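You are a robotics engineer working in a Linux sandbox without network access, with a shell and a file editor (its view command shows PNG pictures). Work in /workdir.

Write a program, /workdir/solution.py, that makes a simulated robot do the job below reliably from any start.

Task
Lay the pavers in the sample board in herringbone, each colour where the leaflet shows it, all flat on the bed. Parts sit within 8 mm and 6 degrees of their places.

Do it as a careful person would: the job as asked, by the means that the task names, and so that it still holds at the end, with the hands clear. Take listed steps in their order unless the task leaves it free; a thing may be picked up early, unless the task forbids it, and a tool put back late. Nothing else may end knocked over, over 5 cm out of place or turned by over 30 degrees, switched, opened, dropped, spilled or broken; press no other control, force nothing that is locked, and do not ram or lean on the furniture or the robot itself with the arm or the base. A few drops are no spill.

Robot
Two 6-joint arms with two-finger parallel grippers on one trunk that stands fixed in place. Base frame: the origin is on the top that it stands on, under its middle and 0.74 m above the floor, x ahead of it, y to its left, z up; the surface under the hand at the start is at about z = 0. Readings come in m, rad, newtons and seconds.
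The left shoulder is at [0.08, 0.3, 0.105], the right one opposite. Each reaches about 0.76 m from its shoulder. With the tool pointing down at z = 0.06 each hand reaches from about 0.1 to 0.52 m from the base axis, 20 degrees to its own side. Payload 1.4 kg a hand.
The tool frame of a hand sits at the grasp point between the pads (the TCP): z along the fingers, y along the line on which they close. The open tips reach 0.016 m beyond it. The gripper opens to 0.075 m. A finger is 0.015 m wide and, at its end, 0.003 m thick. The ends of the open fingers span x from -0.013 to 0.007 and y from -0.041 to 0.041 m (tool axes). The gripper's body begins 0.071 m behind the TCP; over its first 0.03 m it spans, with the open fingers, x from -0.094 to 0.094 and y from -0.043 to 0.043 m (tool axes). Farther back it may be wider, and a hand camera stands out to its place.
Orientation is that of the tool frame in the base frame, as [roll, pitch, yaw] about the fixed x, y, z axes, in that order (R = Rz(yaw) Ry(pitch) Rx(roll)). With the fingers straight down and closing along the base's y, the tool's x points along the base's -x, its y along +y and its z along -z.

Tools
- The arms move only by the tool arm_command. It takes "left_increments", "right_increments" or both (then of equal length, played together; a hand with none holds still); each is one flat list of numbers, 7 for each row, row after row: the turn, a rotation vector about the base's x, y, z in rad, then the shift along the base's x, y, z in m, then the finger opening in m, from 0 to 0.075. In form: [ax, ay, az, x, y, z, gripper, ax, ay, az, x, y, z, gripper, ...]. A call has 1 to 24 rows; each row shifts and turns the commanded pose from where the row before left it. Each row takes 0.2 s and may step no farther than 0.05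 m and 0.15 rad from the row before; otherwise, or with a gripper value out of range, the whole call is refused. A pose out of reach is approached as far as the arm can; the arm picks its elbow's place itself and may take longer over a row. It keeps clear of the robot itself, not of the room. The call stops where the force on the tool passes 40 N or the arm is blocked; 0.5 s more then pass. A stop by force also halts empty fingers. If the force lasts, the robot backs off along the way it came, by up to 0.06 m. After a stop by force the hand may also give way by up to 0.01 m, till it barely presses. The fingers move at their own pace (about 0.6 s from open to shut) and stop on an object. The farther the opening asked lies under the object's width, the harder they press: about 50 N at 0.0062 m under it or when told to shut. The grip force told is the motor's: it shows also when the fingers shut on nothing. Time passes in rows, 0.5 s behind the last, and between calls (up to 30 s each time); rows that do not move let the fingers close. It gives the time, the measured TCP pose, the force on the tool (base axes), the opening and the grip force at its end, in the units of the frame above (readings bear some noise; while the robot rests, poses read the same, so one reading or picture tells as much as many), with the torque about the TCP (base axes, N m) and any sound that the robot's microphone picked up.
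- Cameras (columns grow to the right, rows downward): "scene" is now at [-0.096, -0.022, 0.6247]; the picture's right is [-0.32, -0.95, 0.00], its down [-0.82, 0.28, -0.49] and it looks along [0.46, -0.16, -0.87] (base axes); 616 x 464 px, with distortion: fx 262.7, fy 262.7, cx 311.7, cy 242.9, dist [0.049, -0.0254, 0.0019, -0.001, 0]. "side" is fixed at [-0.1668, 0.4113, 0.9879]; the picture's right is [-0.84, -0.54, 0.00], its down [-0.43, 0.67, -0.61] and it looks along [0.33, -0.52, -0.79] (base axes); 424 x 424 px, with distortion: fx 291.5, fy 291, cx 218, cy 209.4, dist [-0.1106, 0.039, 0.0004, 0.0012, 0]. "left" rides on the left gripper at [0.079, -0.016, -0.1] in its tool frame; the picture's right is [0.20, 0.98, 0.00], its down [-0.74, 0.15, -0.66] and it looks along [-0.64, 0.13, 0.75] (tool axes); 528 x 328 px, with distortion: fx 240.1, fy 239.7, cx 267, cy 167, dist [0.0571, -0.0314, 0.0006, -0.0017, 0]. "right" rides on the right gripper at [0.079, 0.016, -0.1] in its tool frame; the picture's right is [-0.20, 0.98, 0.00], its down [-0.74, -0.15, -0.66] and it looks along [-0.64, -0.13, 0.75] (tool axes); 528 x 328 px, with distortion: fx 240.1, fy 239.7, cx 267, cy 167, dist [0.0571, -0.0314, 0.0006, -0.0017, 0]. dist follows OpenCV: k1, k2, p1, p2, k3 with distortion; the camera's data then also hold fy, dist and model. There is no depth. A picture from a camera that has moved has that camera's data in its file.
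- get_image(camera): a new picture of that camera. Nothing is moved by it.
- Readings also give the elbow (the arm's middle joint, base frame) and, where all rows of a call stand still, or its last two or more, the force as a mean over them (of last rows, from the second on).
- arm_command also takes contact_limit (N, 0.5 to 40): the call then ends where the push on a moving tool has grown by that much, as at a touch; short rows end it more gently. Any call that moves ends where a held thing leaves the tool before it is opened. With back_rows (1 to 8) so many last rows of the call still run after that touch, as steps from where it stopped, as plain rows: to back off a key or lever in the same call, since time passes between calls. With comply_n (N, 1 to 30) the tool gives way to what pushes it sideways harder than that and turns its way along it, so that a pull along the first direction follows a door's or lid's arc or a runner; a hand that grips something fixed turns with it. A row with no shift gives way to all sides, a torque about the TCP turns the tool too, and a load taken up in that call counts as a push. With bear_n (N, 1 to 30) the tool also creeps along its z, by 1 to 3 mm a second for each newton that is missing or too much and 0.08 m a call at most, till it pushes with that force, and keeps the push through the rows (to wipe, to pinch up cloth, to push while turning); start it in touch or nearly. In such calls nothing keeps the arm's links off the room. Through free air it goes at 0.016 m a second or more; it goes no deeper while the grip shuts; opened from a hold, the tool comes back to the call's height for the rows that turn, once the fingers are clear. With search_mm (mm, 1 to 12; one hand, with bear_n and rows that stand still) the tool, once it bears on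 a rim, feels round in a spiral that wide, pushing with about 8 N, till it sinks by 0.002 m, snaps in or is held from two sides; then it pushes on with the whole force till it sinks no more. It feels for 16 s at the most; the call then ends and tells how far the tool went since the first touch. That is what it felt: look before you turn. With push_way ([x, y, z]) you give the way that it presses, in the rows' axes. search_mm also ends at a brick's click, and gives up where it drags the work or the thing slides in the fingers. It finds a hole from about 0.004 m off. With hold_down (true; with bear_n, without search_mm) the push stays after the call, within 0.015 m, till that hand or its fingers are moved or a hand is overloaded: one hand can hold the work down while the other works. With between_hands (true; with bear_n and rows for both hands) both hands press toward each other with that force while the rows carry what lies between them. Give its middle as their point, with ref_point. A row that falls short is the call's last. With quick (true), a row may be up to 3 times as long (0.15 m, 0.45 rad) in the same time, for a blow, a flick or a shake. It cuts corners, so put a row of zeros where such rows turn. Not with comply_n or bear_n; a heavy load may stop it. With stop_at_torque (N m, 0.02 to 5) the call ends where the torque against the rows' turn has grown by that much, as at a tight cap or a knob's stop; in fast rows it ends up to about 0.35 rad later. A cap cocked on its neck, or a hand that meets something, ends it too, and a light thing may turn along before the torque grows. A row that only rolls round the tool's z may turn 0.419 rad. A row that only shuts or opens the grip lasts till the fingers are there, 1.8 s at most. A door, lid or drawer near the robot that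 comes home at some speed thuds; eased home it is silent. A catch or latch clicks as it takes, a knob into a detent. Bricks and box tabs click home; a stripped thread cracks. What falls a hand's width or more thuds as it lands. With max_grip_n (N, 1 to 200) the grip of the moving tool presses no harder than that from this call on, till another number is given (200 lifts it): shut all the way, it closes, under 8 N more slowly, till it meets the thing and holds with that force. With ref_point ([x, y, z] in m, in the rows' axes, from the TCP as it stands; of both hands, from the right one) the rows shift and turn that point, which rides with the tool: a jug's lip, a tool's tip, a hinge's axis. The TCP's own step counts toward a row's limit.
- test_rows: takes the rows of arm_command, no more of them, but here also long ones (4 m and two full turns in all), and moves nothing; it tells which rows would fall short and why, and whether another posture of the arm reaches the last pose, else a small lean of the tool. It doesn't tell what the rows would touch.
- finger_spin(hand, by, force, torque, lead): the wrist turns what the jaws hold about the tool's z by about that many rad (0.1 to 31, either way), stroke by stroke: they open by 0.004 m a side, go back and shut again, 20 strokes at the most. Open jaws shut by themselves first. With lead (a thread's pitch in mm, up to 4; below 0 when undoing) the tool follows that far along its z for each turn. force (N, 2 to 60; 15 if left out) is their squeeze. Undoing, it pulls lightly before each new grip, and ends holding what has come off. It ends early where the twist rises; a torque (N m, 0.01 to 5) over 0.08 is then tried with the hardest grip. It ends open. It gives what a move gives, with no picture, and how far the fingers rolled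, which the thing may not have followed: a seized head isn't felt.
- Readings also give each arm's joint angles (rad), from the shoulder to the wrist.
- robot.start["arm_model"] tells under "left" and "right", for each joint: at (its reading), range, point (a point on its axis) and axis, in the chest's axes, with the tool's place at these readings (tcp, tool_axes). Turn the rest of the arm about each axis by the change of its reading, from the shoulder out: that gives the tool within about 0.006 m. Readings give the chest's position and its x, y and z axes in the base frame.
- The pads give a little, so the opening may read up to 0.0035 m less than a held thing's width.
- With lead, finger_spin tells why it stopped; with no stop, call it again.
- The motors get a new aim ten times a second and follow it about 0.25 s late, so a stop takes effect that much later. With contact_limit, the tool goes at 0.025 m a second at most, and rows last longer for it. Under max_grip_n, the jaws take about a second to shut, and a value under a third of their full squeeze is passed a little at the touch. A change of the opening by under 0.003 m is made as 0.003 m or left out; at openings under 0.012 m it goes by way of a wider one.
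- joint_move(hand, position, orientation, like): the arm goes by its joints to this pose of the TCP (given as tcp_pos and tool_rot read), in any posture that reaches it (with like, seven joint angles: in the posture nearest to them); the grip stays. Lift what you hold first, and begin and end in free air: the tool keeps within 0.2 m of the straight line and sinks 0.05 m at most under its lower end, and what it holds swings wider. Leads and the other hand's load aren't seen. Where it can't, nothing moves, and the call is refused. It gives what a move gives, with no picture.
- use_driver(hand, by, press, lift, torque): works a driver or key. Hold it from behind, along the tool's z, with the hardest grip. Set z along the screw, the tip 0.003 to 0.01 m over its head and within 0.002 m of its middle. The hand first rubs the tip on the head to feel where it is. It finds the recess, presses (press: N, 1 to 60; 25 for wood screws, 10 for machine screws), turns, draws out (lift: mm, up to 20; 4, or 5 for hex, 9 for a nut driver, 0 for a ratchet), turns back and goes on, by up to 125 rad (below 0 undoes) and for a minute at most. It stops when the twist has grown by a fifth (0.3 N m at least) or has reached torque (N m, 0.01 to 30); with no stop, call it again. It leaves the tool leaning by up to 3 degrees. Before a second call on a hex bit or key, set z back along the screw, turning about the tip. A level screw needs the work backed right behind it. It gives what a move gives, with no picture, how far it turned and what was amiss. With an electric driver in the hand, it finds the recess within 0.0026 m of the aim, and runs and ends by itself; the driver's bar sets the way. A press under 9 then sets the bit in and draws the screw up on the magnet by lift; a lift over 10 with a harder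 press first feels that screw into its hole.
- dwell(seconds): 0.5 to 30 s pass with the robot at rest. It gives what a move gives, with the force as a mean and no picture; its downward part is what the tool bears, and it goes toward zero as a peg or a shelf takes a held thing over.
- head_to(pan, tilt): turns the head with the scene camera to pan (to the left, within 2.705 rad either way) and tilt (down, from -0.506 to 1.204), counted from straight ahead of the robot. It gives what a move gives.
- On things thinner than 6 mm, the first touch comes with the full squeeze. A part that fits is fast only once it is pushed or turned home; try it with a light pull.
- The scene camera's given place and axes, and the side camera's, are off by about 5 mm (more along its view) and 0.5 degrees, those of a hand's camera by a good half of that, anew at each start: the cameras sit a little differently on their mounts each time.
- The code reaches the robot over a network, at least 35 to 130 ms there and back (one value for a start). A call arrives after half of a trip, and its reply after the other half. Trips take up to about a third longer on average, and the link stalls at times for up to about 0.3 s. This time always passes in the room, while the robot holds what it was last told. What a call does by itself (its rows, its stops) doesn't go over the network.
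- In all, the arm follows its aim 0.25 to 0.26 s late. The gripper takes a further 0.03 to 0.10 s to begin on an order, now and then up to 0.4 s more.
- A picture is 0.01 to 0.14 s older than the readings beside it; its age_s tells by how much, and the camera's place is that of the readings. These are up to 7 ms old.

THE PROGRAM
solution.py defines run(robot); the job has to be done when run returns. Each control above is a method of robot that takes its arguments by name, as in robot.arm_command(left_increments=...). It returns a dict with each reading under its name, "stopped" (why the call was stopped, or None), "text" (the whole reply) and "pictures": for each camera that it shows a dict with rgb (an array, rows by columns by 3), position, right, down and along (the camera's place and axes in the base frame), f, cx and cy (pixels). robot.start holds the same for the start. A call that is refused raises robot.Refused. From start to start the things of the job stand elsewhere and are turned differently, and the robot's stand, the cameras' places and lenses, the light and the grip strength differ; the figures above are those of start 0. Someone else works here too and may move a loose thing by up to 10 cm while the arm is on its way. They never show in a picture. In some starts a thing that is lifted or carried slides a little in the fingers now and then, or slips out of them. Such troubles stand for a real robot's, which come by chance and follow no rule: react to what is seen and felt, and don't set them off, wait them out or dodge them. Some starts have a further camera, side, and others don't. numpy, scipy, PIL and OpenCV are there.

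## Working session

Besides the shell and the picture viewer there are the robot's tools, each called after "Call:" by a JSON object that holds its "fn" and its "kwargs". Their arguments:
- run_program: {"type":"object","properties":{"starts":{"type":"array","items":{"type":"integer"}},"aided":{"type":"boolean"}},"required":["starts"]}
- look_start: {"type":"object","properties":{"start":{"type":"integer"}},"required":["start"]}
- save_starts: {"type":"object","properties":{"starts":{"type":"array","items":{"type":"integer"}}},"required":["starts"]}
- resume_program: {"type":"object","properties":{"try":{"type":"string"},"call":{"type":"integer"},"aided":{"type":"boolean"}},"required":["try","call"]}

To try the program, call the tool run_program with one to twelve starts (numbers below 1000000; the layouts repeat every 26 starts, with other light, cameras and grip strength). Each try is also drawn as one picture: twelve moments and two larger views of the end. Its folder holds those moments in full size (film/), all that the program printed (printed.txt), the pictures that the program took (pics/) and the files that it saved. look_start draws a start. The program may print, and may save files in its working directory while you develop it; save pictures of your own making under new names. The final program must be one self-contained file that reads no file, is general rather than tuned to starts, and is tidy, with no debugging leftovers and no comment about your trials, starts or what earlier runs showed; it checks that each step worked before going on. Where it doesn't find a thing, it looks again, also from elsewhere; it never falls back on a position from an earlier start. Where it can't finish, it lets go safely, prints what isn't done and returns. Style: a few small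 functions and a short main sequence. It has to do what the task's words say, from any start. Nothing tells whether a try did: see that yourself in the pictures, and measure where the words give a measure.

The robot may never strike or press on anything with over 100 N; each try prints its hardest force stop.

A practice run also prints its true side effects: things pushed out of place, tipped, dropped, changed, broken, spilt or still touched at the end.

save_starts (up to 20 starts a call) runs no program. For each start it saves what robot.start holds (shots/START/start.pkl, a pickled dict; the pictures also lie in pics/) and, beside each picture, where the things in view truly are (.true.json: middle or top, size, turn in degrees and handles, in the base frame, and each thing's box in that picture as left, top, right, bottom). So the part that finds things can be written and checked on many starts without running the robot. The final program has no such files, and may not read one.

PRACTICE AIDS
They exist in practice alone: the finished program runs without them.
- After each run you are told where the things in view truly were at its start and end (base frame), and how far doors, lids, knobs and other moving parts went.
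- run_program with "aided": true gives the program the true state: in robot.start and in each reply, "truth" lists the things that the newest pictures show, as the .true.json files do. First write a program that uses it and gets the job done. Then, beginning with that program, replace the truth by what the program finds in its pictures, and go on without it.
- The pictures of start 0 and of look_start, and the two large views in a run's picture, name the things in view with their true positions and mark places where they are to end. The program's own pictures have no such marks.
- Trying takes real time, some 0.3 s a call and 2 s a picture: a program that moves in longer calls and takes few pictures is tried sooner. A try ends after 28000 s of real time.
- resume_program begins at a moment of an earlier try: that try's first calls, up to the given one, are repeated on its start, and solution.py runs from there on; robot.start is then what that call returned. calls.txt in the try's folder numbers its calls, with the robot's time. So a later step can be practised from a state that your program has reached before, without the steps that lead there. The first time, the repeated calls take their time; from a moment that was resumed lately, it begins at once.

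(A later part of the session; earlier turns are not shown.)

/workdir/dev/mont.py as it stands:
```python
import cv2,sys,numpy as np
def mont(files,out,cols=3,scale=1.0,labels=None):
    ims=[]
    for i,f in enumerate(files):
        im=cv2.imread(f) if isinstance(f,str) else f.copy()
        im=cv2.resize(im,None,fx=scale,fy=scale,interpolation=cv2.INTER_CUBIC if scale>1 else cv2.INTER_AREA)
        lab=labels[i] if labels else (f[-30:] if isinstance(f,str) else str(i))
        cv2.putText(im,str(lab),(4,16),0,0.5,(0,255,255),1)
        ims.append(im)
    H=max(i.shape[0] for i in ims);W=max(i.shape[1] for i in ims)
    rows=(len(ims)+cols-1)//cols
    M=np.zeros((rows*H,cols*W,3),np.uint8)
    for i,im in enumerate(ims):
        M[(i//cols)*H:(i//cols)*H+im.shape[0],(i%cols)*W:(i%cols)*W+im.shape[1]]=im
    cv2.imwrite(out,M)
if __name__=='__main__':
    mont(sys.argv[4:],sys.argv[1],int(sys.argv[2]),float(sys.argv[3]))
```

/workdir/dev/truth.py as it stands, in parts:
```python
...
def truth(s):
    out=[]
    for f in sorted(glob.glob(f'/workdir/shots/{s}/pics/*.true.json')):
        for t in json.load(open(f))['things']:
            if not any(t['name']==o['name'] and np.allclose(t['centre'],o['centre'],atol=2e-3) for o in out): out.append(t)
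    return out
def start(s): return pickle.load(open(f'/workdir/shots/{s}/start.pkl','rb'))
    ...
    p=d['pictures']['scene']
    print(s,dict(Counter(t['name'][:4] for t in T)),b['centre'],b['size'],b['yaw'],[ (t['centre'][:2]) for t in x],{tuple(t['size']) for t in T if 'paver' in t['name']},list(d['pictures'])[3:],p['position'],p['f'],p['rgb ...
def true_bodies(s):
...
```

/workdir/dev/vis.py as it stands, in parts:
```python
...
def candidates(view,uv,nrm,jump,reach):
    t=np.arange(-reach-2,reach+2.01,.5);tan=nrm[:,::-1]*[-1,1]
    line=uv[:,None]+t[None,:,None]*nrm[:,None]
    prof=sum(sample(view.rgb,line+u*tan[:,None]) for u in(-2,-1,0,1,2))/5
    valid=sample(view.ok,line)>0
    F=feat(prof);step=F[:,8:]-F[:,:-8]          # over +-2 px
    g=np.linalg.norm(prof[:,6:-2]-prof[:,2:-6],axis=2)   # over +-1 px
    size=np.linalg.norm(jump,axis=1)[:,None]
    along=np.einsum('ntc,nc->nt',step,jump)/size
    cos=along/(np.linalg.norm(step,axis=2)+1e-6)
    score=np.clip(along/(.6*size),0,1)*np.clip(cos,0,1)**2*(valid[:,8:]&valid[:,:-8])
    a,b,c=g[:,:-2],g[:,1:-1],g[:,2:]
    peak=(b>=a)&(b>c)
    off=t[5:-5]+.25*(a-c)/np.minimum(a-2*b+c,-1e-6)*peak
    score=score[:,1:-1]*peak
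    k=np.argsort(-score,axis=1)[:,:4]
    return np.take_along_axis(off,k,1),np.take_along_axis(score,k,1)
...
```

View /tmp/a.png

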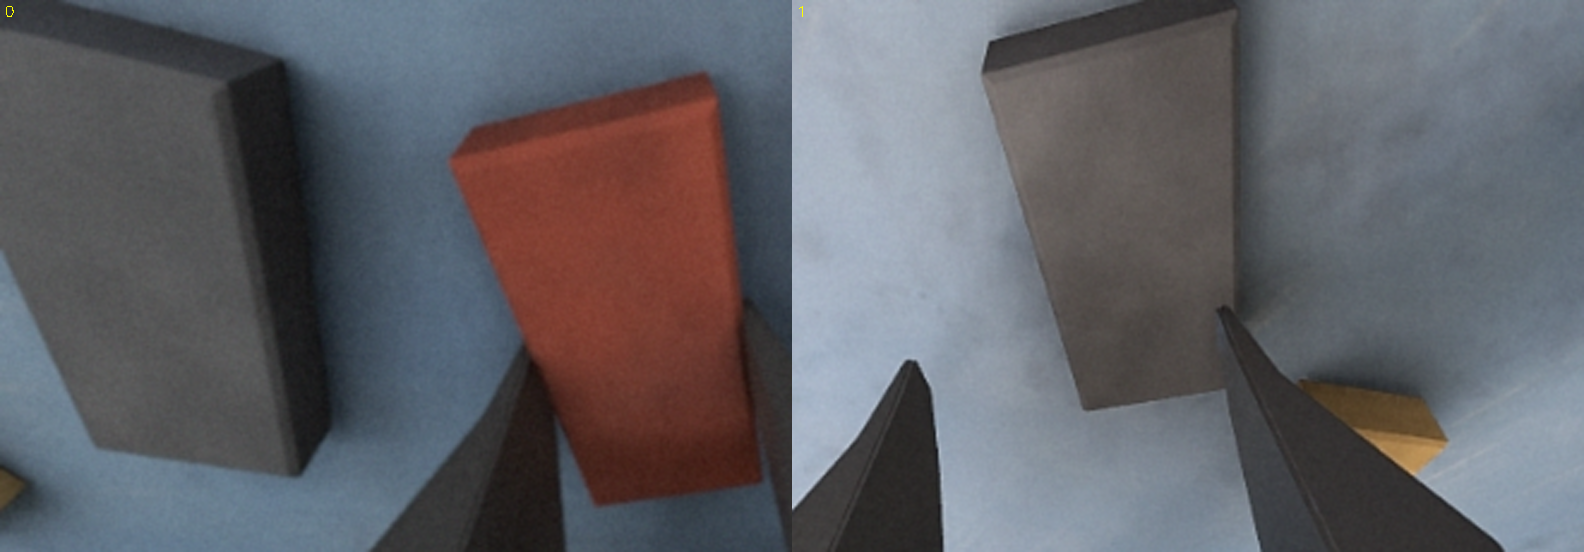

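```bash
mkdir -p /workdir/src && cd /workdir/src && cat > a_base.py <<'EOF'
"""Lay the pavers in the sample board in herringbone, in the order of the leaflet.

The head camera finds the board and the pavers. Each paver is gripped by its top edge and steered
by the hand camera, which fits box models to the edges in its pictures. Units: m and rad.
"""
import cv2
import numpy as np
from numpy.linalg import inv, norm
from scipy import ndimage
from scipy.spatial.transform import Rotation

# ---------------------------------------------------------------- the job

WIDTH, THICK, CHAMFER, PITCH = 0.05, 0.025, 0.003, 0.052
LENGTH = {"red": 0.102, "dark": 0.102, "buff": 0.05}
INNER, RIM, RIM_TOP, BED = np.array([0.157, 0.105]), 0.012, 0.026, 0.012
LAID_TOP = BED + THICK

# The leaflet's steps, seen with the board's label on top: colour, column and row of the middle.
# Dark pavers stand upright in that view. The last two numbers move a paver by so many mm to the
# right and up, closer to those before it, which leaves room for the ones that go in between.
PATTERN = [
    ("buff", 0, 0, -0.5, 0.3), ("dark", 0, 1.5, -0.5, 1.3), ("dark", 1, 0.5, -1.7, 0.3),
    ("buff", 2, 0, -2.9, 0.3), ("red", 3.5, 0, -3.5, 0.3), ("red", 2.5, 1, -2.9, 1.3),
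    ("dark", 5, 0.5, 0.5, 0.3), ("red", 1.5, 2, -1.7, 2.0), ("red", 0.5, 3, -0.5, 0.7),
    ("dark", 4, 1.5, 1.0, 1.3), ("dark", 3, 2.5, 0.7, 0.7), ("buff", 2, 3, 0.0, 0.7),
    ("buff", 5, 2, 0.3, 1.3), ("red", 4.5, 3, 0.0, 0.7),
]


class GiveUp(Exception):
    """The job cannot go on."""


# ---------------------------------------------------------------- poses (4 x 4 matrices)

def twist(step):
    """The pose of a shift and a rotation vector, six numbers."""
    place = np.eye(4)
    place[:3, 3] = step[:3]
    place[:3, :3] = cv2.Rodrigues(np.array(step[3:], float))[0]
    return place


def untwist(place):
    return np.r_[place[:3, 3], Rotation.from_matrix(place[:3, :3]).as_rotvec()]


def pose(x=0.0, y=0.0, z=0.0, roll=0.0, pitch=0.0, yaw=0.0):
    cr, cp, cy, sr, sp, sy = *np.cos([roll, pitch, yaw]), *np.sin([roll, pitch, yaw])
    return np.array([[cy * cp, cy * sp * sr - sy * cr, cy * sp * cr + sy * sr, x],
                     [sy * cp, sy * sp * sr + cy * cr, sy * sp * cr - cy * sr, y],
                     [-sp, cp * sr, cp * cr, z], [0, 0, 0, 1]])


def apply(place, points):
    return np.asarray(points) @ place[:3, :3].T + place[:3, 3]


def planar(shift, turn):
    """The doubt about the pose of a thing that lies flat."""
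    return np.array([shift, shift, 0, 0, 0, turn])


def spatial(shift, turn):
    return np.repeat([shift, turn], 3)


EOF
cat > b_vision.py <<'EOF'
# ---------------------------------------------------------------- things and pictures

# Lightness and two hues (see tones), each less that of the table.
TONES = {"table": (0, 0, 0), "sand": (0.04, 0.41, 0.79), "wood": (-0.1, 0.66, 1.27),
         "green": (-0.5, -0.49, 0.45), "red": (-0.33, 1.19, 1.12), "dark": (-0.33, 0.24, 0.31),
         "buff": (0.14, 0.51, 1.09), "white": (0.7, 0.24, 0.35)}
CORNERS = np.array([[x, y, z] for x in (-1, 1) for y in (-1, 1) for z in (-1, 1)], float)
EDGES = [(i, j) for i in range(8) for j in range(i) if i ^ j in (1, 2, 4)]
SIDE_SHADE = 0.4


def tones(rgb):
    """Colours as lightness and two hues; light and colour cast only add a constant to them."""
    return np.log(rgb + 8) @ np.float32([[1 / 3, 1.5, 0.75], [1 / 3, -1.5, 0.75], [1 / 3, 0, -1.5]])


def sample(image, pixels):
    flat = pixels.reshape(-1, pixels.shape[-2], 2).astype(np.float32)
    found = cv2.remap(image, flat, None, cv2.INTER_LINEAR)
    return found.reshape(pixels.shape[:-1] + image.shape[2:])


class Thing:
    """A rigid thing made of boxes, each with its middle, half size, colour and side shade."""

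    def __init__(self, kind, place, half, boxes, outlined):
        self.kind, self.place, self.half, self.boxes = kind, place, np.array(half), boxes
        points, ways = [], []
        for middle, size, _, _ in boxes[:outlined]:
            for a, b in (middle + CORNERS * size)[EDGES,]:
                count = max(int(norm(b - a) / 0.003), 1)
                points += list(a + np.outer(np.arange(count) + 0.5, b - a) / count)
                ways += [(b - a) / count] * count
        self.points, self.ways = np.array(points), np.array(ways)

    def corners(self):
        return apply(self.place, CORNERS * self.half)


def new_paver(kind, place):
    half = np.array([LENGTH[kind], WIDTH, THICK]) / 2
    body = ([0, 0, -CHAMFER / 2], half - [0, 0, CHAMFER / 2], kind, SIDE_SHADE)
    crown = ([0, 0, half[2] - CHAMFER / 2], [*half[:2] - CHAMFER, CHAMFER / 2], kind, 0)
    return Thing(kind, place, half, [body, crown], 2)


def new_board(place):
    """The board, with its origin on the table under its middle and y toward its label."""
    (a, b), z = INNER, RIM_TOP / 2
    boxes = [([0, s * (b + RIM / 2), z], [a + RIM, RIM / 2, z], "wood", SIDE_SHADE) for s in (1, -1)]
    boxes += [([s * (a + RIM / 2), 0, z], [RIM / 2, b, z], "wood", SIDE_SHADE) for s in (1, -1)]
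    boxes += [([0, 0, BED / 2], [a, b, BED / 2], "sand", 0),
              ([0, b + RIM + 0.0165, 0.006], [0.11, 0.0165, 0.006], "green", 0)]
    return Thing("board", place, [a + RIM, b + RIM, RIM_TOP], boxes, 4)


class View:
    """A picture freed of distortion. Its camera sits at mount on a holder that is at place."""

    def __init__(self, picture):
        self.focal = np.array([picture["f"], picture.get("fy", picture["f"])])
        self.centre = np.array([picture["cx"], picture["cy"]])
        lens = np.vstack([np.c_[np.diag(self.focal), self.centre], [0, 0, 1]])
        size = picture["rgb"].shape[1::-1]
        dist = np.array(picture.get("dist", np.zeros(5)), float)
        source, _ = cv2.initUndistortRectifyMap(lens, dist, None, lens, size, cv2.CV_32FC2)
        self.rgb = cv2.remap(np.float32(picture["rgb"]), source, None, cv2.INTER_CUBIC).clip(0, 255)
        self.usable = np.uint8(((source > 1) & (source < np.subtract(size, 2))).all(2))
        axes = Rotation.from_matrix(np.c_[picture["right"], picture["down"], picture["along"]])
        self.place, self.mount = twist([*picture["position"], *axes.as_rotvec()]), np.eye(4)

    def camera(self):
        return self.place @ self.mount

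    def project(self, points):
        local = apply(inv(self.camera()), points)
        return local[..., :2] / np.maximum(local[..., 2:], 0.003) * self.focal + self.centre

    def paint(self, image, points, value):
        """Fill the outline of a convex body in an image of this view's size."""
        cv2.fillConvexPoly(image, cv2.convexHull(np.int32(self.project(points).round())), value)

    def render(self, scene, pixels):
        """The depth and the tones that the scene would show at these pixels."""
        camera = self.camera()
        rays = np.c_[(pixels - self.centre) / self.focal, np.ones(len(pixels))] @ camera[:3, :3].T
        depth, tone = camera[2, 3] / np.maximum(-rays[:, 2], 1e-3), np.zeros_like(rays)
        for thing in scene:
            slow, eye = 1 / (rays @ thing.place[:3, :3] + 1e-12), apply(inv(thing.place), camera[:3, 3])
            for middle, size, colour, shade in thing.boxes:
                mid, span = (middle - eye) * slow, size * abs(slow)
                enter = (mid - span).max(1)
                hit = (enter > 0) & (enter < depth) & (enter < (mid + span).min(1))
                upward = abs(thing.place[2, :3])[(mid - span)[hit].argmax(1)]
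                depth[hit], tone[hit] = enter[hit], TONES[colour] - np.outer(1 - upward, [shade, 0, 0])
        return depth, tone


# ---------------------------------------------------------------- fitting models to edges

def visible_edges(view, scene, things):
    """Points on the things' visible edges: place, owner, pixel, normal and step in tone."""
    points = np.vstack([apply(t.place, t.points) for t in things])
    ways = np.vstack([t.ways @ t.place[:3, :3].T for t in things])
    owner = np.repeat(range(len(things)), [len(t.points) for t in things])
    pixels, depth = view.project(points), apply(inv(view.camera()), points)[:, 2]
    along = view.project(points + ways) - pixels
    length = norm(along, axis=1) + 1e-9
    inside = sample(cv2.erode(view.usable, np.ones((7, 7)), borderValue=0), pixels) > 0
    keep = inside & (depth > 0.03) & (np.diff(np.cumsum(length) // 5, prepend=0) > 0)
    normals = along[:, ::-1] * [1, -1] / length[:, None]
    points, owner, pixels, depth, normals = (a[keep] for a in (points, owner, pixels, depth, normals))
    seen, tone = view.render(scene, np.vstack([pixels, pixels + normals, pixels - normals]))
    _, ahead, behind = np.split(tone, 3)
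    keep = (seen[:len(depth)] > depth - 0.0007) & (norm(ahead - behind, axis=1) > 0.12)
    return [a[keep] for a in (points, owner, pixels, normals, ahead - behind)]


def edge_scores(view, pixels, normals, steps, reach):
    """Along each normal: how like the expected step the picture is, and where its edges peak."""
    offsets = np.arange(-reach - 2, reach + 2.1, 0.5)
    lines = pixels[:, None] + offsets[:, None] * normals[:, None]
    along = normals[:, None, ::-1] * [-1, 1]
    rgb = np.mean([sample(view.rgb, lines + k * along) for k in (-2, -1, 0, 1, 2)], 0)
    usable, tone = sample(view.usable, lines), tones(rgb)
    found, size = tone[:, 8:] - tone[:, :-8], norm(steps, axis=1)[:, None]
    agree = np.maximum(np.einsum("ntc,nc->nt", found, steps) / size, 0)
    score = np.minimum(agree / (0.6 * size), 1) * (agree / (norm(found, axis=2) + 1e-6)) ** 2
    slope = norm(rgb[:, 5:-1] - rgb[:, 1:-5], axis=2)
    a, b, c = slope[:, :-2], slope[:, 1:-1], slope[:, 2:]
    peak = (b >= a) & (b > c)
    where = offsets[4:-4] + 0.25 * peak * (a - c) / np.minimum(a - 2 * b + c, -1e-6)
    return score * usable[:, 8:] * usable[:, :-8] * peak, where


def coarse_step(effect, score, reach):
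    """Search at random for the step, in units of the doubt, that brings most points onto edges."""
    basis, gain, ways = np.linalg.svd(effect, full_matrices=False)
    basis, ways, gain = (basis * gain)[:, :6], ways[:6], gain[:6] / np.sqrt(len(effect)) + 1e-9
    random = np.random.default_rng(0)
    trials = random.normal(size=(4000, 6)) * 1.3
    for blur in np.geomspace(reach / 6, 1, 6):
        spread = ndimage.maximum_filter1d(score, int(4 * blur) | 1, mode="constant")
        spread = np.pad(ndimage.gaussian_filter1d(spread, blur), ((0, 0), (1, 1)))
        index = (2 * (trials @ basis.T + reach) + 1.5).astype(int).clip(0, spread.shape[1] - 1)
        value = spread[np.arange(len(spread)), index].mean(1) - 0.003 * (trials ** 2).sum(1)
        best = trials[np.argsort(-value)[:60]]
        trials = np.vstack([best, best.repeat(25, 0)
                            + random.normal(size=(1500, 6)) * np.minimum(0.5, 0.5 * blur / gain)])
    return best[0] @ ways


def fine_step(effect, score, where, done):
    """Robust least squares on the edges nearby. Gives the step and each point's support."""
    step = np.zeros_like(done)
    for width in np.geomspace(2, 0.7, 6):
        weight = score * np.exp(-0.5 * ((where - (effect @ step)[:, None]) / width) ** 2)
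        weight /= weight.sum(1, keepdims=True) + 0.08
        support, scaled = weight.sum(1), effect.T / (1.5 * width) ** 2
        step = np.linalg.solve(scaled * support @ effect + np.eye(len(done)),
                               scaled @ (weight * where).sum(1) - done)
    return step, support


def align(view, scene, doubt, reaches=(40, 12, 4, 4)):
    """Move the things in doubt, and the view if it is there too, till their edges meet the
    picture's. Gives for each thing the share of its visible edges that the picture bears out."""
    things = [mover for mover in doubt if mover is not view]
    first, sigma = [mover.place for mover in doubt], np.concatenate(list(doubt.values()))
    done = np.zeros(len(sigma))
    for reach in reaches:
        points, owner, pixels, normals, steps = visible_edges(view, scene, things)
        if len(points) < 10:
            return dict.fromkeys(things, 0)
        pull = np.stack([((view.project(points + 1e-4 * axis) - pixels) * normals).sum(1) / 1e-4
                         for axis in np.eye(3)], 1)
        effect = []
        for mover in doubt:
            local = pull @ mover.place[:3, :3]
            sign = -1 if mover is view else (owner == things.index(mover))[:, None]
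            effect.append(sign * np.c_[local, np.cross(apply(inv(mover.place), points), local)])
        effect = np.hstack(effect) * sigma
        score, where = edge_scores(view, pixels, normals, steps, reach)
        if reach > 5:
            step = coarse_step(effect, score, reach)
        else:
            step, support = fine_step(effect, score, where, done)
        done += step
        for mover, place, change in zip(doubt, first, (done * sigma).reshape(-1, 6)):
            mover.place = place @ twist(change)
    return {t: support[owner == k].sum() / max((owner == k).sum(), 10) for k, t in enumerate(things)}


# ---------------------------------------------------------------- finding things on the table

CELL = 0.004
GRID = np.stack(np.meshgrid(np.arange(-0.2, 0.85, CELL), np.arange(-0.95, 0.95, CELL), [0],
                            indexing="ij"), -1)[:, :, 0]


def colour_masks(view):
    """A mask for each colour, judged against the table, which is the bluest large area."""
    tone = tones(cv2.GaussianBlur(view.rgb, (0, 0), 0.7))
    usable = tone[view.usable > 0]
    table = np.median(usable[usable[:, 2] < np.quantile(usable[:, 2], 0.25)], 0)
    misfit = [norm((tone - table - known) * [0.3, 1, 1], axis=2) for known in TONES.values()]
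    nearest = np.argmin(misfit, 0)
    return {name: np.float32(nearest == k) * view.usable for k, name in enumerate(TONES)}


def from_above(view, mask, height):
    return sample(mask, view.project(GRID + [0, 0, height]))


def band(half, yaw, inner, outer):
    """A filter that averages over what lies between two margins around a turned rectangle."""
    count = int((norm(half[:2]) + 0.03) / CELL)
    grid = np.moveaxis(np.mgrid[-count:count + 1, -count:count + 1], 0, -1) * CELL
    beyond = (abs(grid @ pose(yaw=yaw)[:2, :2]) - half[:2]).max(2)
    inside = np.float32((beyond > inner) & (beyond <= outer))
    return inside / inside.sum()


def matches(half, layers, least):
    """Poses (x, y, yaw) of a rectangle where the weighted bands of the layers sum up best."""
    yaws = np.arange(0, np.pi, np.pi / 24)
    scores = np.array([sum(cv2.filter2D(layer, -1, sum(w * band(half, yaw, a, b) for a, b, w in bands))
                           for layer, bands in layers) for yaw in yaws])
    best, found = scores.max(0), []
    while best.max() > least and len(found) < 8:
        cell = np.unravel_index(best.argmax(), best.shape)
        found.append(pose(*GRID[cell], yaw=yaws[scores[:, cell[0], cell[1]].argmax()]))
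        best[norm(GRID - GRID[cell], axis=2) < 1.6 * half[1]] = 0
    return found


def find_board(view, masks):
    """The board in this view, and how well it fits."""
    tan = from_above(view, masks["wood"] + masks["buff"] + masks["sand"], RIM_TOP)
    filled = tan + from_above(view, masks["red"] + masks["dark"], RIM_TOP)
    layers = [(tan, [(-RIM, 0, 0.7), (0.015, 0.03, -0.7)]), (filled, [(-1, 0, 0.3)])]
    for place in matches(INNER + RIM, layers, 0.55)[:1]:
        label = [[x, INNER[1] + RIM + 0.015, 0.02] for x in np.linspace(-0.1, 0.1, 30)]
        turns = [place, place @ pose(yaw=np.pi)]
        green = [sample(masks["green"], view.project(apply(turn, label))).mean() for turn in turns]
        board = new_board(turns[np.argmax(green)])
        fit = align(view, [board], {board: planar(0.01, 0.05) + spatial(0.002, 0.005)}, (12, 4, 4))[board]
        if np.ptp(green) > 0.1:
            board.place = pose(*board.place[:2, 3], yaw=untwist(board.place)[5])
            return board, fit
    return None, 0


def find_pavers(view, masks):
    """The pavers that lie flat on the table in this view, each with how well it fits."""
    table = np.maximum(*(from_above(view, masks["table"], z) for z in (0, THICK)))
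    found = []
    for kind in LENGTH:
        mask = masks[kind] + (masks["wood"] + masks["sand"] if kind == "buff" else 0)
        foot = np.minimum(*(from_above(view, mask, z) for z in (0.002, THICK - CHAMFER)))
        layers = [(foot, [(-1, -0.002, 0.8), (0.004, 0.012, -0.6)]), (table, [(0.004, 0.016, 0.2)])]
        for place in matches(np.array([LENGTH[kind], WIDTH]) / 2, layers, 0.62):
            paver = new_paver(kind, pose(z=THICK / 2) @ place)
            found.append((paver, align(view, [paver], {paver: planar(0.005, 0.1)}, (4, 4))[paver]))
    return found


EOF
cd /workdir && cat > dev/lib.py <<'EOF'
import sys,pickle,glob,time;sys.path.insert(0,'/workdir/dev')
for _f in sorted(glob.glob('/workdir/src/[a-y]_*.py')): exec(compile(open(_f).read(),_f,'exec'))
from mont import mont
from truth import truth,start
np.set_printoptions(precision=1,suppress=True,linewidth=200,formatter={'float':lambda v:'%5.1f'%v})
def overlay(view,scene,things=None,scale=2,mask=False):
    im=view.rgb.astype(np.uint8)[...,::-1].copy()
    if mask: im[view.usable==0]=im[view.usable==0]//2+np.uint8([60,0,0])
    im=cv2.resize(im,None,fx=scale,fy=scale,interpolation=cv2.INTER_CUBIC)
    if scene:
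      for p in visible_edges(view,scene,things or scene)[2]: cv2.circle(im,tuple(np.round(((p+.5)*scale-.5)*4).astype(int)),4,(0,255,0),-1,cv2.LINE_AA,2)
    return im
def true_board(T):
    t=[t for t in T if t['name']=='sample board'][0];return pose(*t['centre'][:2],yaw=np.radians(t['yaw']))@pose(y=-.0165)
EOF
cat > dev/u1.py <<'EOF'
exec(open('dev/lib.py').read())
ims=[]
for s in range(int(sys.argv[1]),int(sys.argv[2])):
    t0=time.time();d=start(s);v=View(d['pictures']['scene']);m=colour_masks(v);b,q=find_board(v,m);ps=find_pavers(v,m);T=truth(s)
    e=untwist(inv(true_board(T))@b.place)[[0,1,5]]*1e3 if b else None
    tp=np.array([t['centre'][:2] for t in T if 'paver' in t['name']]);dist=[norm(tp-p.place[:2,3],axis=1).min() for p,_ in ps]
    print(s,'%.1fs'%(time.time()-t0),e,'%.2f'%q,len(tp),'good',sum(x<.02 for x in dist),'minq %.2f maxd %.0f'%(min(q for (p,q),x in zip(ps,dist) if x<.02),1e3*max(x for x in dist if x<.02)),[(p.kind,p.place[:2,3].round(2).tolist(),round(q,2),round(x,2)) for (p,q),x in zip(ps,dist) if x>=.02])
    ims.append(overlay(v,[p for p,_ in ps]+([b] if b else []),scale=1))
mont(ims[:6],'/tmp/a.png',3,.85)
EOF
python dev/u1.py 0 26
```

```text
0 1.6s [  7.5   9.9  13.8] 0.87 14 good 7 minq 0.85 maxd 14 [('red', [0.48, -0.51], np.float64(0.9), np.float64(0.03)), ('red', [0.31, -0.56], np.float64(0.79), np.float64(0.03)), ('dark', [0.03, -0.54], np.float64(0.85), np.float64(0.02)), ('dark', [0.56, -0.62], np.float64(0.91), np.float64(0.04)), ('dark', [0.06, 0.24], np.float64(0.29), np.float64(0.14)), ('dark', [0.02, -0.03], np.float64(0.38), np.float64(0.1)), ('dark', [0.33, -0.65], np.float64(0.36), np.float64(0.03)), ('dark', [0.07, -0.26], np.float64(0.43), np.float64(0.09)), ('buff', [0.53, -0.71], np.float64(0.89), np.float64(0.04)), ('buff',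 [0.85, -0.2], np.float64(0.18), np.float64(0.42)), ('buff', [0.23, -0.13], np.float64(0.53), np.float64(0.11)), ('buff', [0.24, -0.43], np.float64(0.47), np.float64(0.13)), ('buff', [0.43, -0.42], np.float64(0.46), np.float64(0.07)), ('buff', [0.42, -0.13], np.float64(0.41), np.float64(0.16))]
1 1.5s [ -3.0  -2.7   6.8] 0.86 14 good 13 minq 0.55 maxd 11 [('dark', [0.05, 0.25], np.float64(0.27), np.float64(0.15)), ('dark', [0.48, 0.53], np.float64(0.29), np.float64(0.21)), ('dark', [0.02, 0.01], np.float64(0.35), np.float64(0.09)), ('dark', [0.67, -0.95], np.float64(0.27), np.float64(0.29)), ('buff', [0.71, 0.31], np.float64(0.46), np.float64(0.21)), ('buff', [0.23, -0.13], np.float64(0.53), np.float64(0.13)), ('buff', [0.52, -0.33], np.float64(0.37), np.float64(0.13)), ('buff', [0.23, -0.32], np.float64(0.49), np.float64(0.14))]
2 1.5s None 0.00 14 good 12 minq 0.85 maxd 6 [('dark', [0.06, 0.25], np.float64(0.32), np.float64(0.24)), ('dark', [0.06, -0.25], np.float64(0.38), np.float64(0.09)), ('dark', [0.02, 0.01], np.float64(0.33), np.float64(0.12)), ('dark', [0.84, -0.03], np.float64(0.43), np.float64(0.33)), ('buff', [0.3, -0.45], np.float64(0.51), np.float64(0.14)), ('buff', [0.3, -0.16], np.float64(0.52), np.float64(0.2)), ('buff', [0.49, -0.17], np.float64(0.37), np.float64(0.09)), ('buff', [0.48, -0.46], np.float64(0.41), np.float64(0.1))]
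3 1.4s [  7.2   6.8   0.3] 0.84 14 good 9 minq 0.65 maxd 14 [('dark', [0.06, 0.24], np.float64(0.39), np.float64(0.13)), ('dark', [0.53, 0.43], np.float64(0.42), np.float64(0.11)), ('dark', [0.04, -0.26], np.float64(0.36), np.float64(0.19)), ('dark', [0.02, -0.0], np.float64(0.38), np.float64(0.13)), ('dark', [0.07, -0.38], np.float64(0.34), np.float64(0.14)), ('buff', [0.23, 0.12], np.float64(0.48), np.float64(0.14)), ('buff', [0.51, -0.07], np.float64(0.32), np.float64(0.16)), ('buff', [0.23, -0.06], np.float64(0.39), np.float64(0.23))]
4 1.4s [  2.7   5.7   4.9] 0.87 14 good 11 minq 0.42 maxd 15 [('dark', [0.19, 0.94], np.float64(0.26), np.float64(0.32)), ('dark', [0.04, 0.26], np.float64(0.37), np.float64(0.12)), ('dark', [0.04, -0.25], np.float64(0.42), np.float64(0.29)), ('dark', [0.02, -0.01], np.float64(0.32), np.float64(0.09)), ('buff', [0.51, 0.34], np.float64(0.41), np.float64(0.11)), ('buff', [0.32, 0.33], np.float64(0.59), np.float64(0.11)), ('buff', [0.33, 0.04], np.float64(0.51), np.float64(0.11))]
5 1.4s [  4.1  -2.2  -8.0] 0.66 14 good 11 minq 0.77 maxd 6 [('dark', [0.07, 0.25], np.float64(0.34), np.float64(0.3)), ('dark', [0.07, -0.25], np.float64(0.39), np.float64(0.12)), ('dark', [0.02, 0.01], np.float64(0.42), np.float64(0.15)), ('dark', [0.85, 0.18], np.float64(0.19), np.float64(0.26)), ('buff', [0.16, -0.23], np.float64(0.49), np.float64(0.13)), ('buff', [0.45, -0.2], np.float64(0.46), np.float64(0.17)), ('buff', [0.47, -0.39], np.float64(0.39), np.float64(0.17))]
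6 1.4s [ -4.5  -1.4   4.4] 0.87 13 good 9 minq 0.72 maxd 8 [('dark', [0.06, 0.25], np.float64(0.4), np.float64(0.12)), ('dark', [0.57, -0.45], np.float64(0.48), np.float64(0.11)), ('dark', [0.06, -0.25], np.float64(0.46), np.float64(0.18)), ('dark', [0.02, -0.01], np.float64(0.41), np.float64(0.32)), ('buff', [0.15, 0.16], np.float64(0.51), np.float64(0.12)), ('buff', [0.33, 0.17], np.float64(0.42), np.float64(0.18)), ('buff', [0.16, -0.13], np.float64(0.48), np.float64(0.2)), ('buff', [0.34, -0.12], np.float64(0.48), np.float64(0.13))]
7 1.5s [ 12.6   6.2 -14.2] 0.87 14 good 12 minq 0.61 maxd 18 [('dark', [0.05, 0.26], np.float64(0.31), np.float64(0.13)), ('dark', [0.56, -0.43], np.float64(0.43), np.float64(0.1)), ('dark', [0.07, 0.36], np.float64(0.47), np.float64(0.16)), ('buff', [0.71, 0.62], np.float64(0.53), np.float64(0.27)), ('buff', [0.33, 0.26], np.float64(0.52), np.float64(0.17)), ('buff', [0.52, 0.25], np.float64(0.37), np.float64(0.13)), ('buff', [0.49, -0.04], np.float64(0.37), np.float64(0.2))]
8 1.5s [ -6.0  -0.3  -1.9] 0.91 14 good 11 minq 0.76 maxd 11 [('dark', [0.05, 0.26], np.float64(0.33), np.float64(0.16)), ('dark', [0.01, -0.01], np.float64(0.2), np.float64(0.1)), ('dark', [0.57, 0.47], np.float64(0.4), np.float64(0.29)), ('dark', [0.07, -0.36], np.float64(0.44), np.float64(0.15)), ('dark', [0.05, -0.25], np.float64(0.38), np.float64(0.22)), ('buff', [0.29, -0.04], np.float64(0.49), np.float64(0.09)), ('buff', [0.28, -0.33], np.float64(0.47), np.float64(0.09)), ('buff', [0.48, -0.04], np.float64(0.43), np.float64(0.12)), ('buff', [0.47, -0.34], np.float64(0.46), np.float64(0.1))]
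9 1.5s [  3.6  -6.0  -2.0] 0.91 14 good 12 minq 0.38 maxd 17 [('dark', [0.06, 0.25], np.float64(0.29), np.float64(0.15)), ('dark', [0.01, -0.02], np.float64(0.29), np.float64(0.12)), ('dark', [0.04, -0.25], np.float64(0.37), np.float64(0.1)), ('dark', [-0.05, 0.02], np.float64(0.3), np.float64(0.18)), ('dark', [0.54, -0.44], np.float64(0.33), np.float64(0.11)), ('buff', [0.22, -0.31], np.float64(0.51), np.float64(0.13)), ('buff', [0.41, -0.3], np.float64(0.52), np.float64(0.15)), ('buff', [0.21, -0.02], np.float64(0.51), np.float64(0.09)), ('buff', [0.4, -0.01], np.float64(0.46), np.float64(0.14))]
10 1.5s None 0.00 14 good 10 minq 0.84 maxd 17 [('red', [0.69, 0.49], np.float64(0.81), np.float64(0.02)), ('dark', [0.84, -0.14], np.float64(0.4), np.float64(0.26)), ('dark', [0.85, 0.49], np.float64(0.41), np.float64(0.17)), ('dark', [0.84, 0.53], np.float64(0.46), np.float64(0.17)), ('dark', [0.85, 0.61], np.float64(0.41), np.float64(0.21)), ('buff', [0.61, -0.25], np.float64(0.9), np.float64(0.02)), ('buff', [0.26, 0.07], np.float64(0.56), np.float64(0.13)), ('buff', [0.26, 0.36], np.float64(0.46), np.float64(0.13)), ('buff', [0.73, 0.72], np.float64(0.34), np.float64(0.23)), ('buff', [0.46, 0.36], np.float64(0.41), np.float64(0.13))]
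11 1.5s [  7.2   2.9  -0.0] 0.89 14 good 12 minq 0.73 maxd 15 [('dark', [0.06, 0.25], np.float64(0.41), np.float64(0.17)), ('dark', [0.01, -0.03], np.float64(0.24), np.float64(0.1)), ('dark', [0.07, -0.26], np.float64(0.48), np.float64(0.14)), ('dark', [0.46, 0.46], np.float64(0.24), np.float64(0.23)), ('buff', [0.48, -0.38], np.float64(0.41), np.float64(0.14)), ('buff', [0.29, -0.39], np.float64(0.48), np.float64(0.09)), ('buff', [0.28, -0.1], np.float64(0.58), np.float64(0.13)), ('buff', [0.46, -0.09], np.float64(0.46), np.float64(0.1))]
12 1.5s None 0.00 14 good 13 minq 0.33 maxd 14 [('dark', [0.05, 0.26], np.float64(0.33), np.float64(0.22)), ('dark', [0.03, -0.01], np.float64(0.39), np.float64(0.11)), ('dark', [0.57, -0.45], np.float64(0.34), np.float64(0.21)), ('dark', [0.05, -0.25], np.float64(0.37), np.float64(0.18)), ('buff', [0.72, 0.72], np.float64(0.47), np.float64(0.18)), ('buff', [0.32, 0.06], np.float64(0.49), np.float64(0.17)), ('buff', [0.3, 0.35], np.float64(0.5), np.float64(0.14)), ('buff', [0.49, 0.36], np.float64(0.39), np.float64(0.11))]
13 1.5s [ -6.2   5.0   0.9] 0.63 14 good 12 minq 0.79 maxd 16 [('dark', [0.07, -0.25], np.float64(0.38), np.float64(0.2)), ('dark', [0.01, 0.02], np.float64(0.31), np.float64(0.15)), ('dark', [0.05, 0.26], np.float64(0.35), np.float64(0.18)), ('dark', [0.84, 0.01], np.float64(0.47), np.float64(0.34)), ('buff', [0.26, 0.16], np.float64(0.49), np.float64(0.13)), ('buff', [0.45, 0.16], np.float64(0.42), np.float64(0.11))]
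14 1.5s [ -1.6  -4.9   5.3] 0.90 14 good 11 minq 0.34 maxd 12 [('dark', [0.04, 0.25], np.float64(0.4), np.float64(0.14)), ('dark', [-0.12, 0.15], np.float64(0.57), np.float64(0.26)), ('dark', [0.02, -0.01], np.float64(0.39), np.float64(0.13)), ('dark', [-0.12, 0.2], np.float64(0.49), np.float64(0.27)), ('buff', [0.29, 0.24], np.float64(0.48), np.float64(0.15)), ('buff', [0.26, -0.04], np.float64(0.45), np.float64(0.12)), ('buff', [0.47, 0.23], np.float64(0.45), np.float64(0.13)), ('buff', [0.45, -0.06], np.float64(0.37), np.float64(0.08))]
15 1.5s None 0.00 14 good 10 minq 0.62 maxd 8 [('dark', [-0.11, 0.45], np.float64(0.52), np.float64(0.29)), ('dark', [0.06, 0.25], np.float64(0.31), np.float64(0.1)), ('dark', [-0.11, 0.19], np.float64(0.44), np.float64(0.26)), ('dark', [-0.11, 0.16], np.float64(0.45), np.float64(0.27)), ('buff', [0.28, -0.13], np.float64(0.5), np.float64(0.16)), ('buff', [0.27, 0.15], np.float64(0.48), np.float64(0.13)), ('buff', [0.47, -0.13], np.float64(0.44), np.float64(0.17)), ('buff', [0.45, 0.16], np.float64(0.46), np.float64(0.09))]
16 1.4s [  4.6  -0.9   0.4] 0.91 14 good 12 minq 0.81 maxd 8 [('dark', [0.05, 0.25], np.float64(0.36), np.float64(0.12)), ('dark', [0.02, -0.02], np.float64(0.36), np.float64(0.14)), ('dark', [0.09, 0.36], np.float64(0.52), np.float64(0.14)), ('dark', [0.05, -0.25], np.float64(0.39), np.float64(0.18)), ('buff', [0.7, 0.7], np.float64(0.4), np.float64(0.23)), ('buff', [0.42, 0.35], np.float64(0.46), np.float64(0.15)), ('buff', [0.24, 0.35], np.float64(0.48), np.float64(0.14)), ('buff', [0.23, 0.06], np.float64(0.57), np.float64(0.1))]
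17 1.4s [-10.8   3.1  -2.9] 0.90 14 good 14 minq 0.70 maxd 14 [('dark', [-0.11, 0.45], np.float64(0.61), np.float64(0.31)), ('dark', [0.05, 0.26], np.float64(0.42), np.float64(0.16)), ('dark', [0.02, 0.02], np.float64(0.31), np.float64(0.1)), ('buff', [0.71, 0.62], np.float64(0.38), np.float64(0.24)), ('buff', [0.27, 0.24], np.float64(0.47), np.float64(0.14)), ('buff', [0.29, -0.05], np.float64(0.43), np.float64(0.13)), ('buff', [0.45, 0.25], np.float64(0.44), np.float64(0.08))]
18 1.4s [  0.2   4.2  -1.7] 0.89 14 good 11 minq 0.84 maxd 16 [('dark', [0.07, 0.25], np.float64(0.47), np.float64(0.15)), ('dark', [0.59, 0.45], np.float64(0.43), np.float64(0.1)), ('dark', [0.03, 0.0], np.float64(0.34), np.float64(0.1)), ('dark', [0.61, -0.48], np.float64(0.37), np.float64(0.24)), ('buff', [0.21, -0.02], np.float64(0.39), np.float64(0.09)), ('buff', [0.2, 0.28], np.float64(0.51), np.float64(0.18)), ('buff', [0.39, 0.29], np.float64(0.37), np.float64(0.09)), ('buff', [0.4, -0.01], np.float64(0.42), np.float64(0.09))]
19 1.4s [  0.1  -0.9  -1.5] 0.87 14 good 10 minq 0.63 maxd 3 [('dark', [-0.12, -0.44], np.float64(0.45), np.float64(0.29)), ('dark', [0.06, 0.25], np.float64(0.35), np.float64(0.12)), ('dark', [-0.12, -0.4], np.float64(0.38), np.float64(0.29)), ('dark', [0.06, -0.25], np.float64(0.36), np.float64(0.13)), ('dark', [0.02, 0.01], np.float64(0.33), np.float64(0.09)), ('buff', [0.28, -0.16], np.float64(0.5), np.float64(0.15)), ('buff', [0.27, 0.13], np.float64(0.5), np.float64(0.13)), ('buff', [0.47, -0.16], np.float64(0.45), np.float64(0.09)), ('buff', [0.46, 0.13], np.float64(0.41), np.float64(0.19))]
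20 1.5s [  5.9  -1.2  -9.8] 0.86 14 good 12 minq 0.58 maxd 15 [('dark', [0.05, -0.26], np.float64(0.33), np.float64(0.15)), ('dark', [0.05, 0.25], np.float64(0.29), np.float64(0.11)), ('dark', [0.01, 0.02], np.float64(0.45), np.float64(0.18)), ('buff', [0.7, 0.8], np.float64(0.29), np.float64(0.19)), ('buff', [0.27, 0.46], np.float64(0.46), np.float64(0.13)), ('buff', [0.25, 0.17], np.float64(0.51), np.float64(0.11)), ('buff', [0.45, 0.44], np.float64(0.42), np.float64(0.12)), ('buff', [0.43, 0.16], np.float64(0.38), np.float64(0.09))]
21 1.5s [ -3.5   2.7   4.5] 0.90 14 good 12 minq 0.76 maxd 7 [('dark', [0.05, 0.25], np.float64(0.33), np.float64(0.11)), ('dark', [0.05, -0.25], np.float64(0.36), np.float64(0.16)), ('dark', [0.02, 0.02], np.float64(0.37), np.float64(0.14)), ('dark', [0.84, -0.12], np.float64(0.49), np.float64(0.31)), ('buff', [0.7, 0.7], np.float64(0.4), np.float64(0.26)), ('buff', [0.26, 0.06], np.float64(0.58), np.float64(0.11)), ('buff', [0.44, 0.35], np.float64(0.46), np.float64(0.12)), ('buff', [0.26, 0.35], np.float64(0.48), np.float64(0.11))]
22 1.5s None 0.00 14 good 11 minq 0.71 maxd 7 [('dark', [0.05, 0.26], np.float64(0.32), np.float64(0.13)), ('dark', [0.05, -0.25], np.float64(0.35), np.float64(0.16)), ('dark', [0.02, 0.01], np.float64(0.38), np.float64(0.13)), ('dark', [0.58, -0.46], np.float64(0.39), np.float64(0.19)), ('buff', [0.27, -0.03], np.float64(0.4), np.float64(0.12)), ('buff', [0.28, 0.26], np.float64(0.53), np.float64(0.12)), ('buff', [0.46, -0.03], np.float64(0.39), np.float64(0.2)), ('buff', [0.46, 0.26], np.float64(0.45), np.float64(0.11))]
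23 1.5s None 0.00 14 good 13 minq 0.58 maxd 7 [('dark', [0.05, 0.26], np.float64(0.38), np.float64(0.11)), ('dark', [0.06, -0.25], np.float64(0.46), np.float64(0.1)), ('dark', [0.01, -0.01], np.float64(0.35), np.float64(0.16)), ('buff', [0.72, 0.3], np.float64(0.49), np.float64(0.19)), ('buff', [0.27, -0.35], np.float64(0.51), np.float64(0.08)), ('buff', [0.49, -0.08], np.float64(0.38), np.float64(0.17)), ('buff', [0.46, -0.37], np.float64(0.46), np.float64(0.17)), ('buff', [0.31, -0.06], np.float64(0.6), np.float64(0.08))]
24 1.5s [ -5.9   5.5  -8.4] 0.67 14 good 13 minq 0.82 maxd 13 [('dark', [0.06, 0.25], np.float64(0.35), np.float64(0.27)), ('dark', [0.07, -0.26], np.float64(0.44), np.float64(0.17)), ('dark', [0.03, 0.0], np.float64(0.35), np.float64(0.11)), ('buff', [0.85, -0.42], np.float64(0.31), np.float64(0.42)), ('buff', [0.85, -0.29], np.float64(0.17), np.float64(0.46)), ('buff', [0.18, -0.2], np.float64(0.47), np.float64(0.11)), ('buff', [0.47, -0.22], np.float64(0.43), np.float64(0.14))]
25 1.5s None 0.00 14 good 9 minq 0.73 maxd 18 [('dark', [0.06, 0.26], np.float64(0.26), np.float64(0.16)), ('dark', [0.02, -0.01], np.float64(0.25), np.float64(0.12)), ('dark', [0.06, -0.24], np.float64(0.34), np.float64(0.1)), ('dark', [0.6, -0.44], np.float64(0.43), np.float64(0.13)), ('dark', [0.84, 0.15], np.float64(0.52), np.float64(0.27)), ('buff', [0.58, 0.15], np.float64(0.9), np.float64(0.02)), ('buff', [0.26, -0.1], np.float64(0.5), np.float64(0.12)), ('buff', [0.47, -0.38], np.float64(0.46), np.float64(0.14)), ('buff', [0.72, 0.33], np.float64(0.43), np.float64(0.25)), ('buff', [0.45, -0.09], np.float64(0.43), np.float64(0.12)), ('buff', [0.85, 0.36], np.float64(0.23), np.float64(0.36))]
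```

View /tmp/a.png

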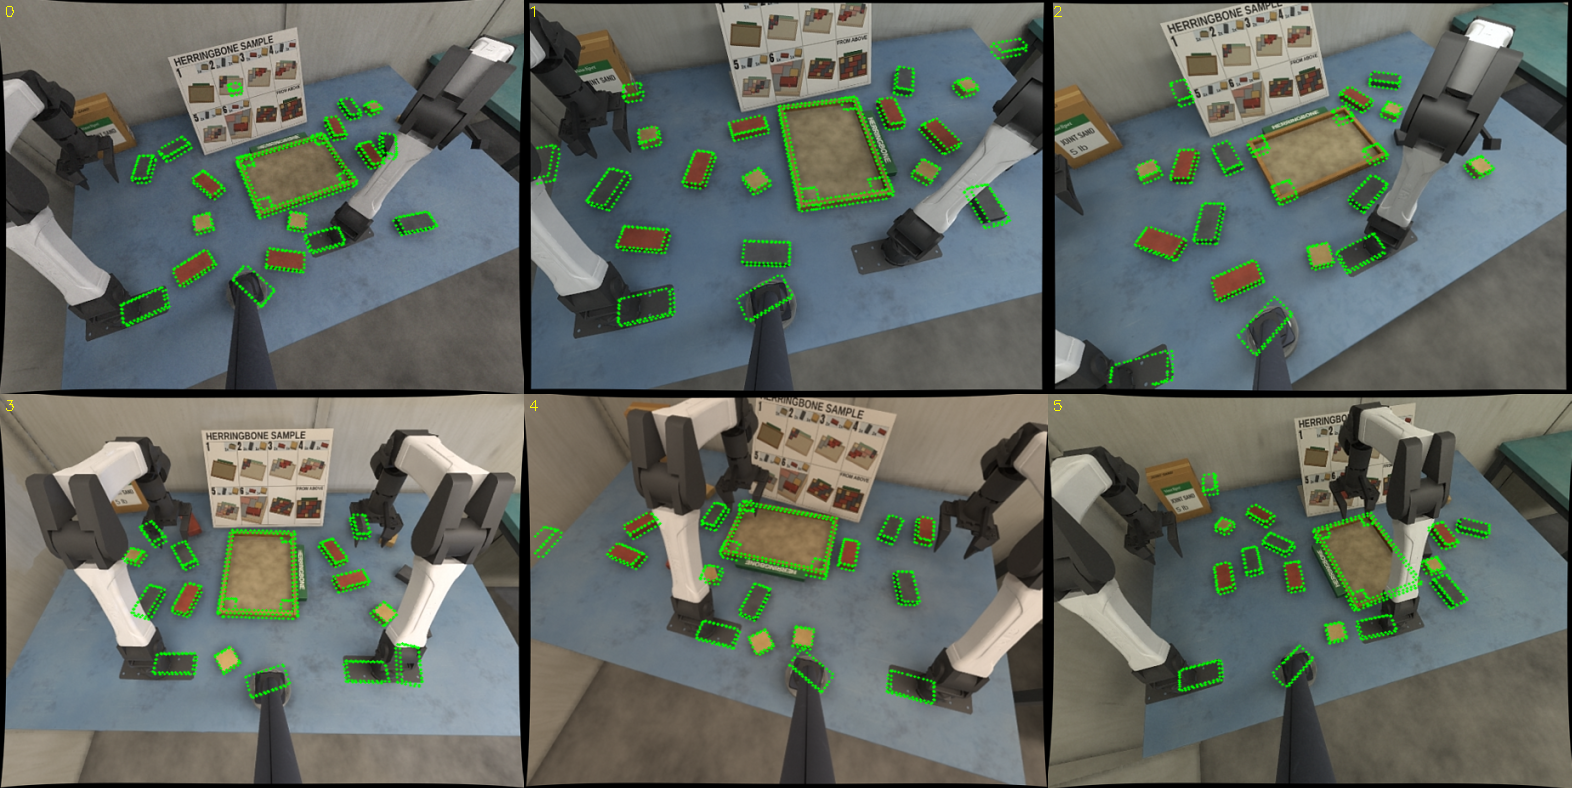

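```bash
cd /workdir && cat > dev/u2.py <<'EOF'
exec(open('dev/lib.py').read())
ims=[]
for s in (2,10,12,15,22,23,25,3,4,5,13,24):
    d=start(s);v=View(d['pictures']['scene']);m=colour_masks(v);B=true_board(truth(s));c=v.project(B[:3,3]).astype(int)
    lab=np.argmax([m[k] for k in TONES],0);col=np.uint8([(200,120,50),(120,170,190),(0,120,230),(0,200,0),(0,0,220),(60,60,60),(0,255,255),(255,255,255)])[lab]
    sl=np.s_[max(c[1]-75,0):c[1]+70,max(c[0]-90,0):c[0]+90];ims+=[v.rgb.astype(np.uint8)[...,::-1][sl],col[sl]]
mont(ims,'/tmp/a.png',6,1.45)
EOF
python dev/u2.py
```

```text
(no output)
```

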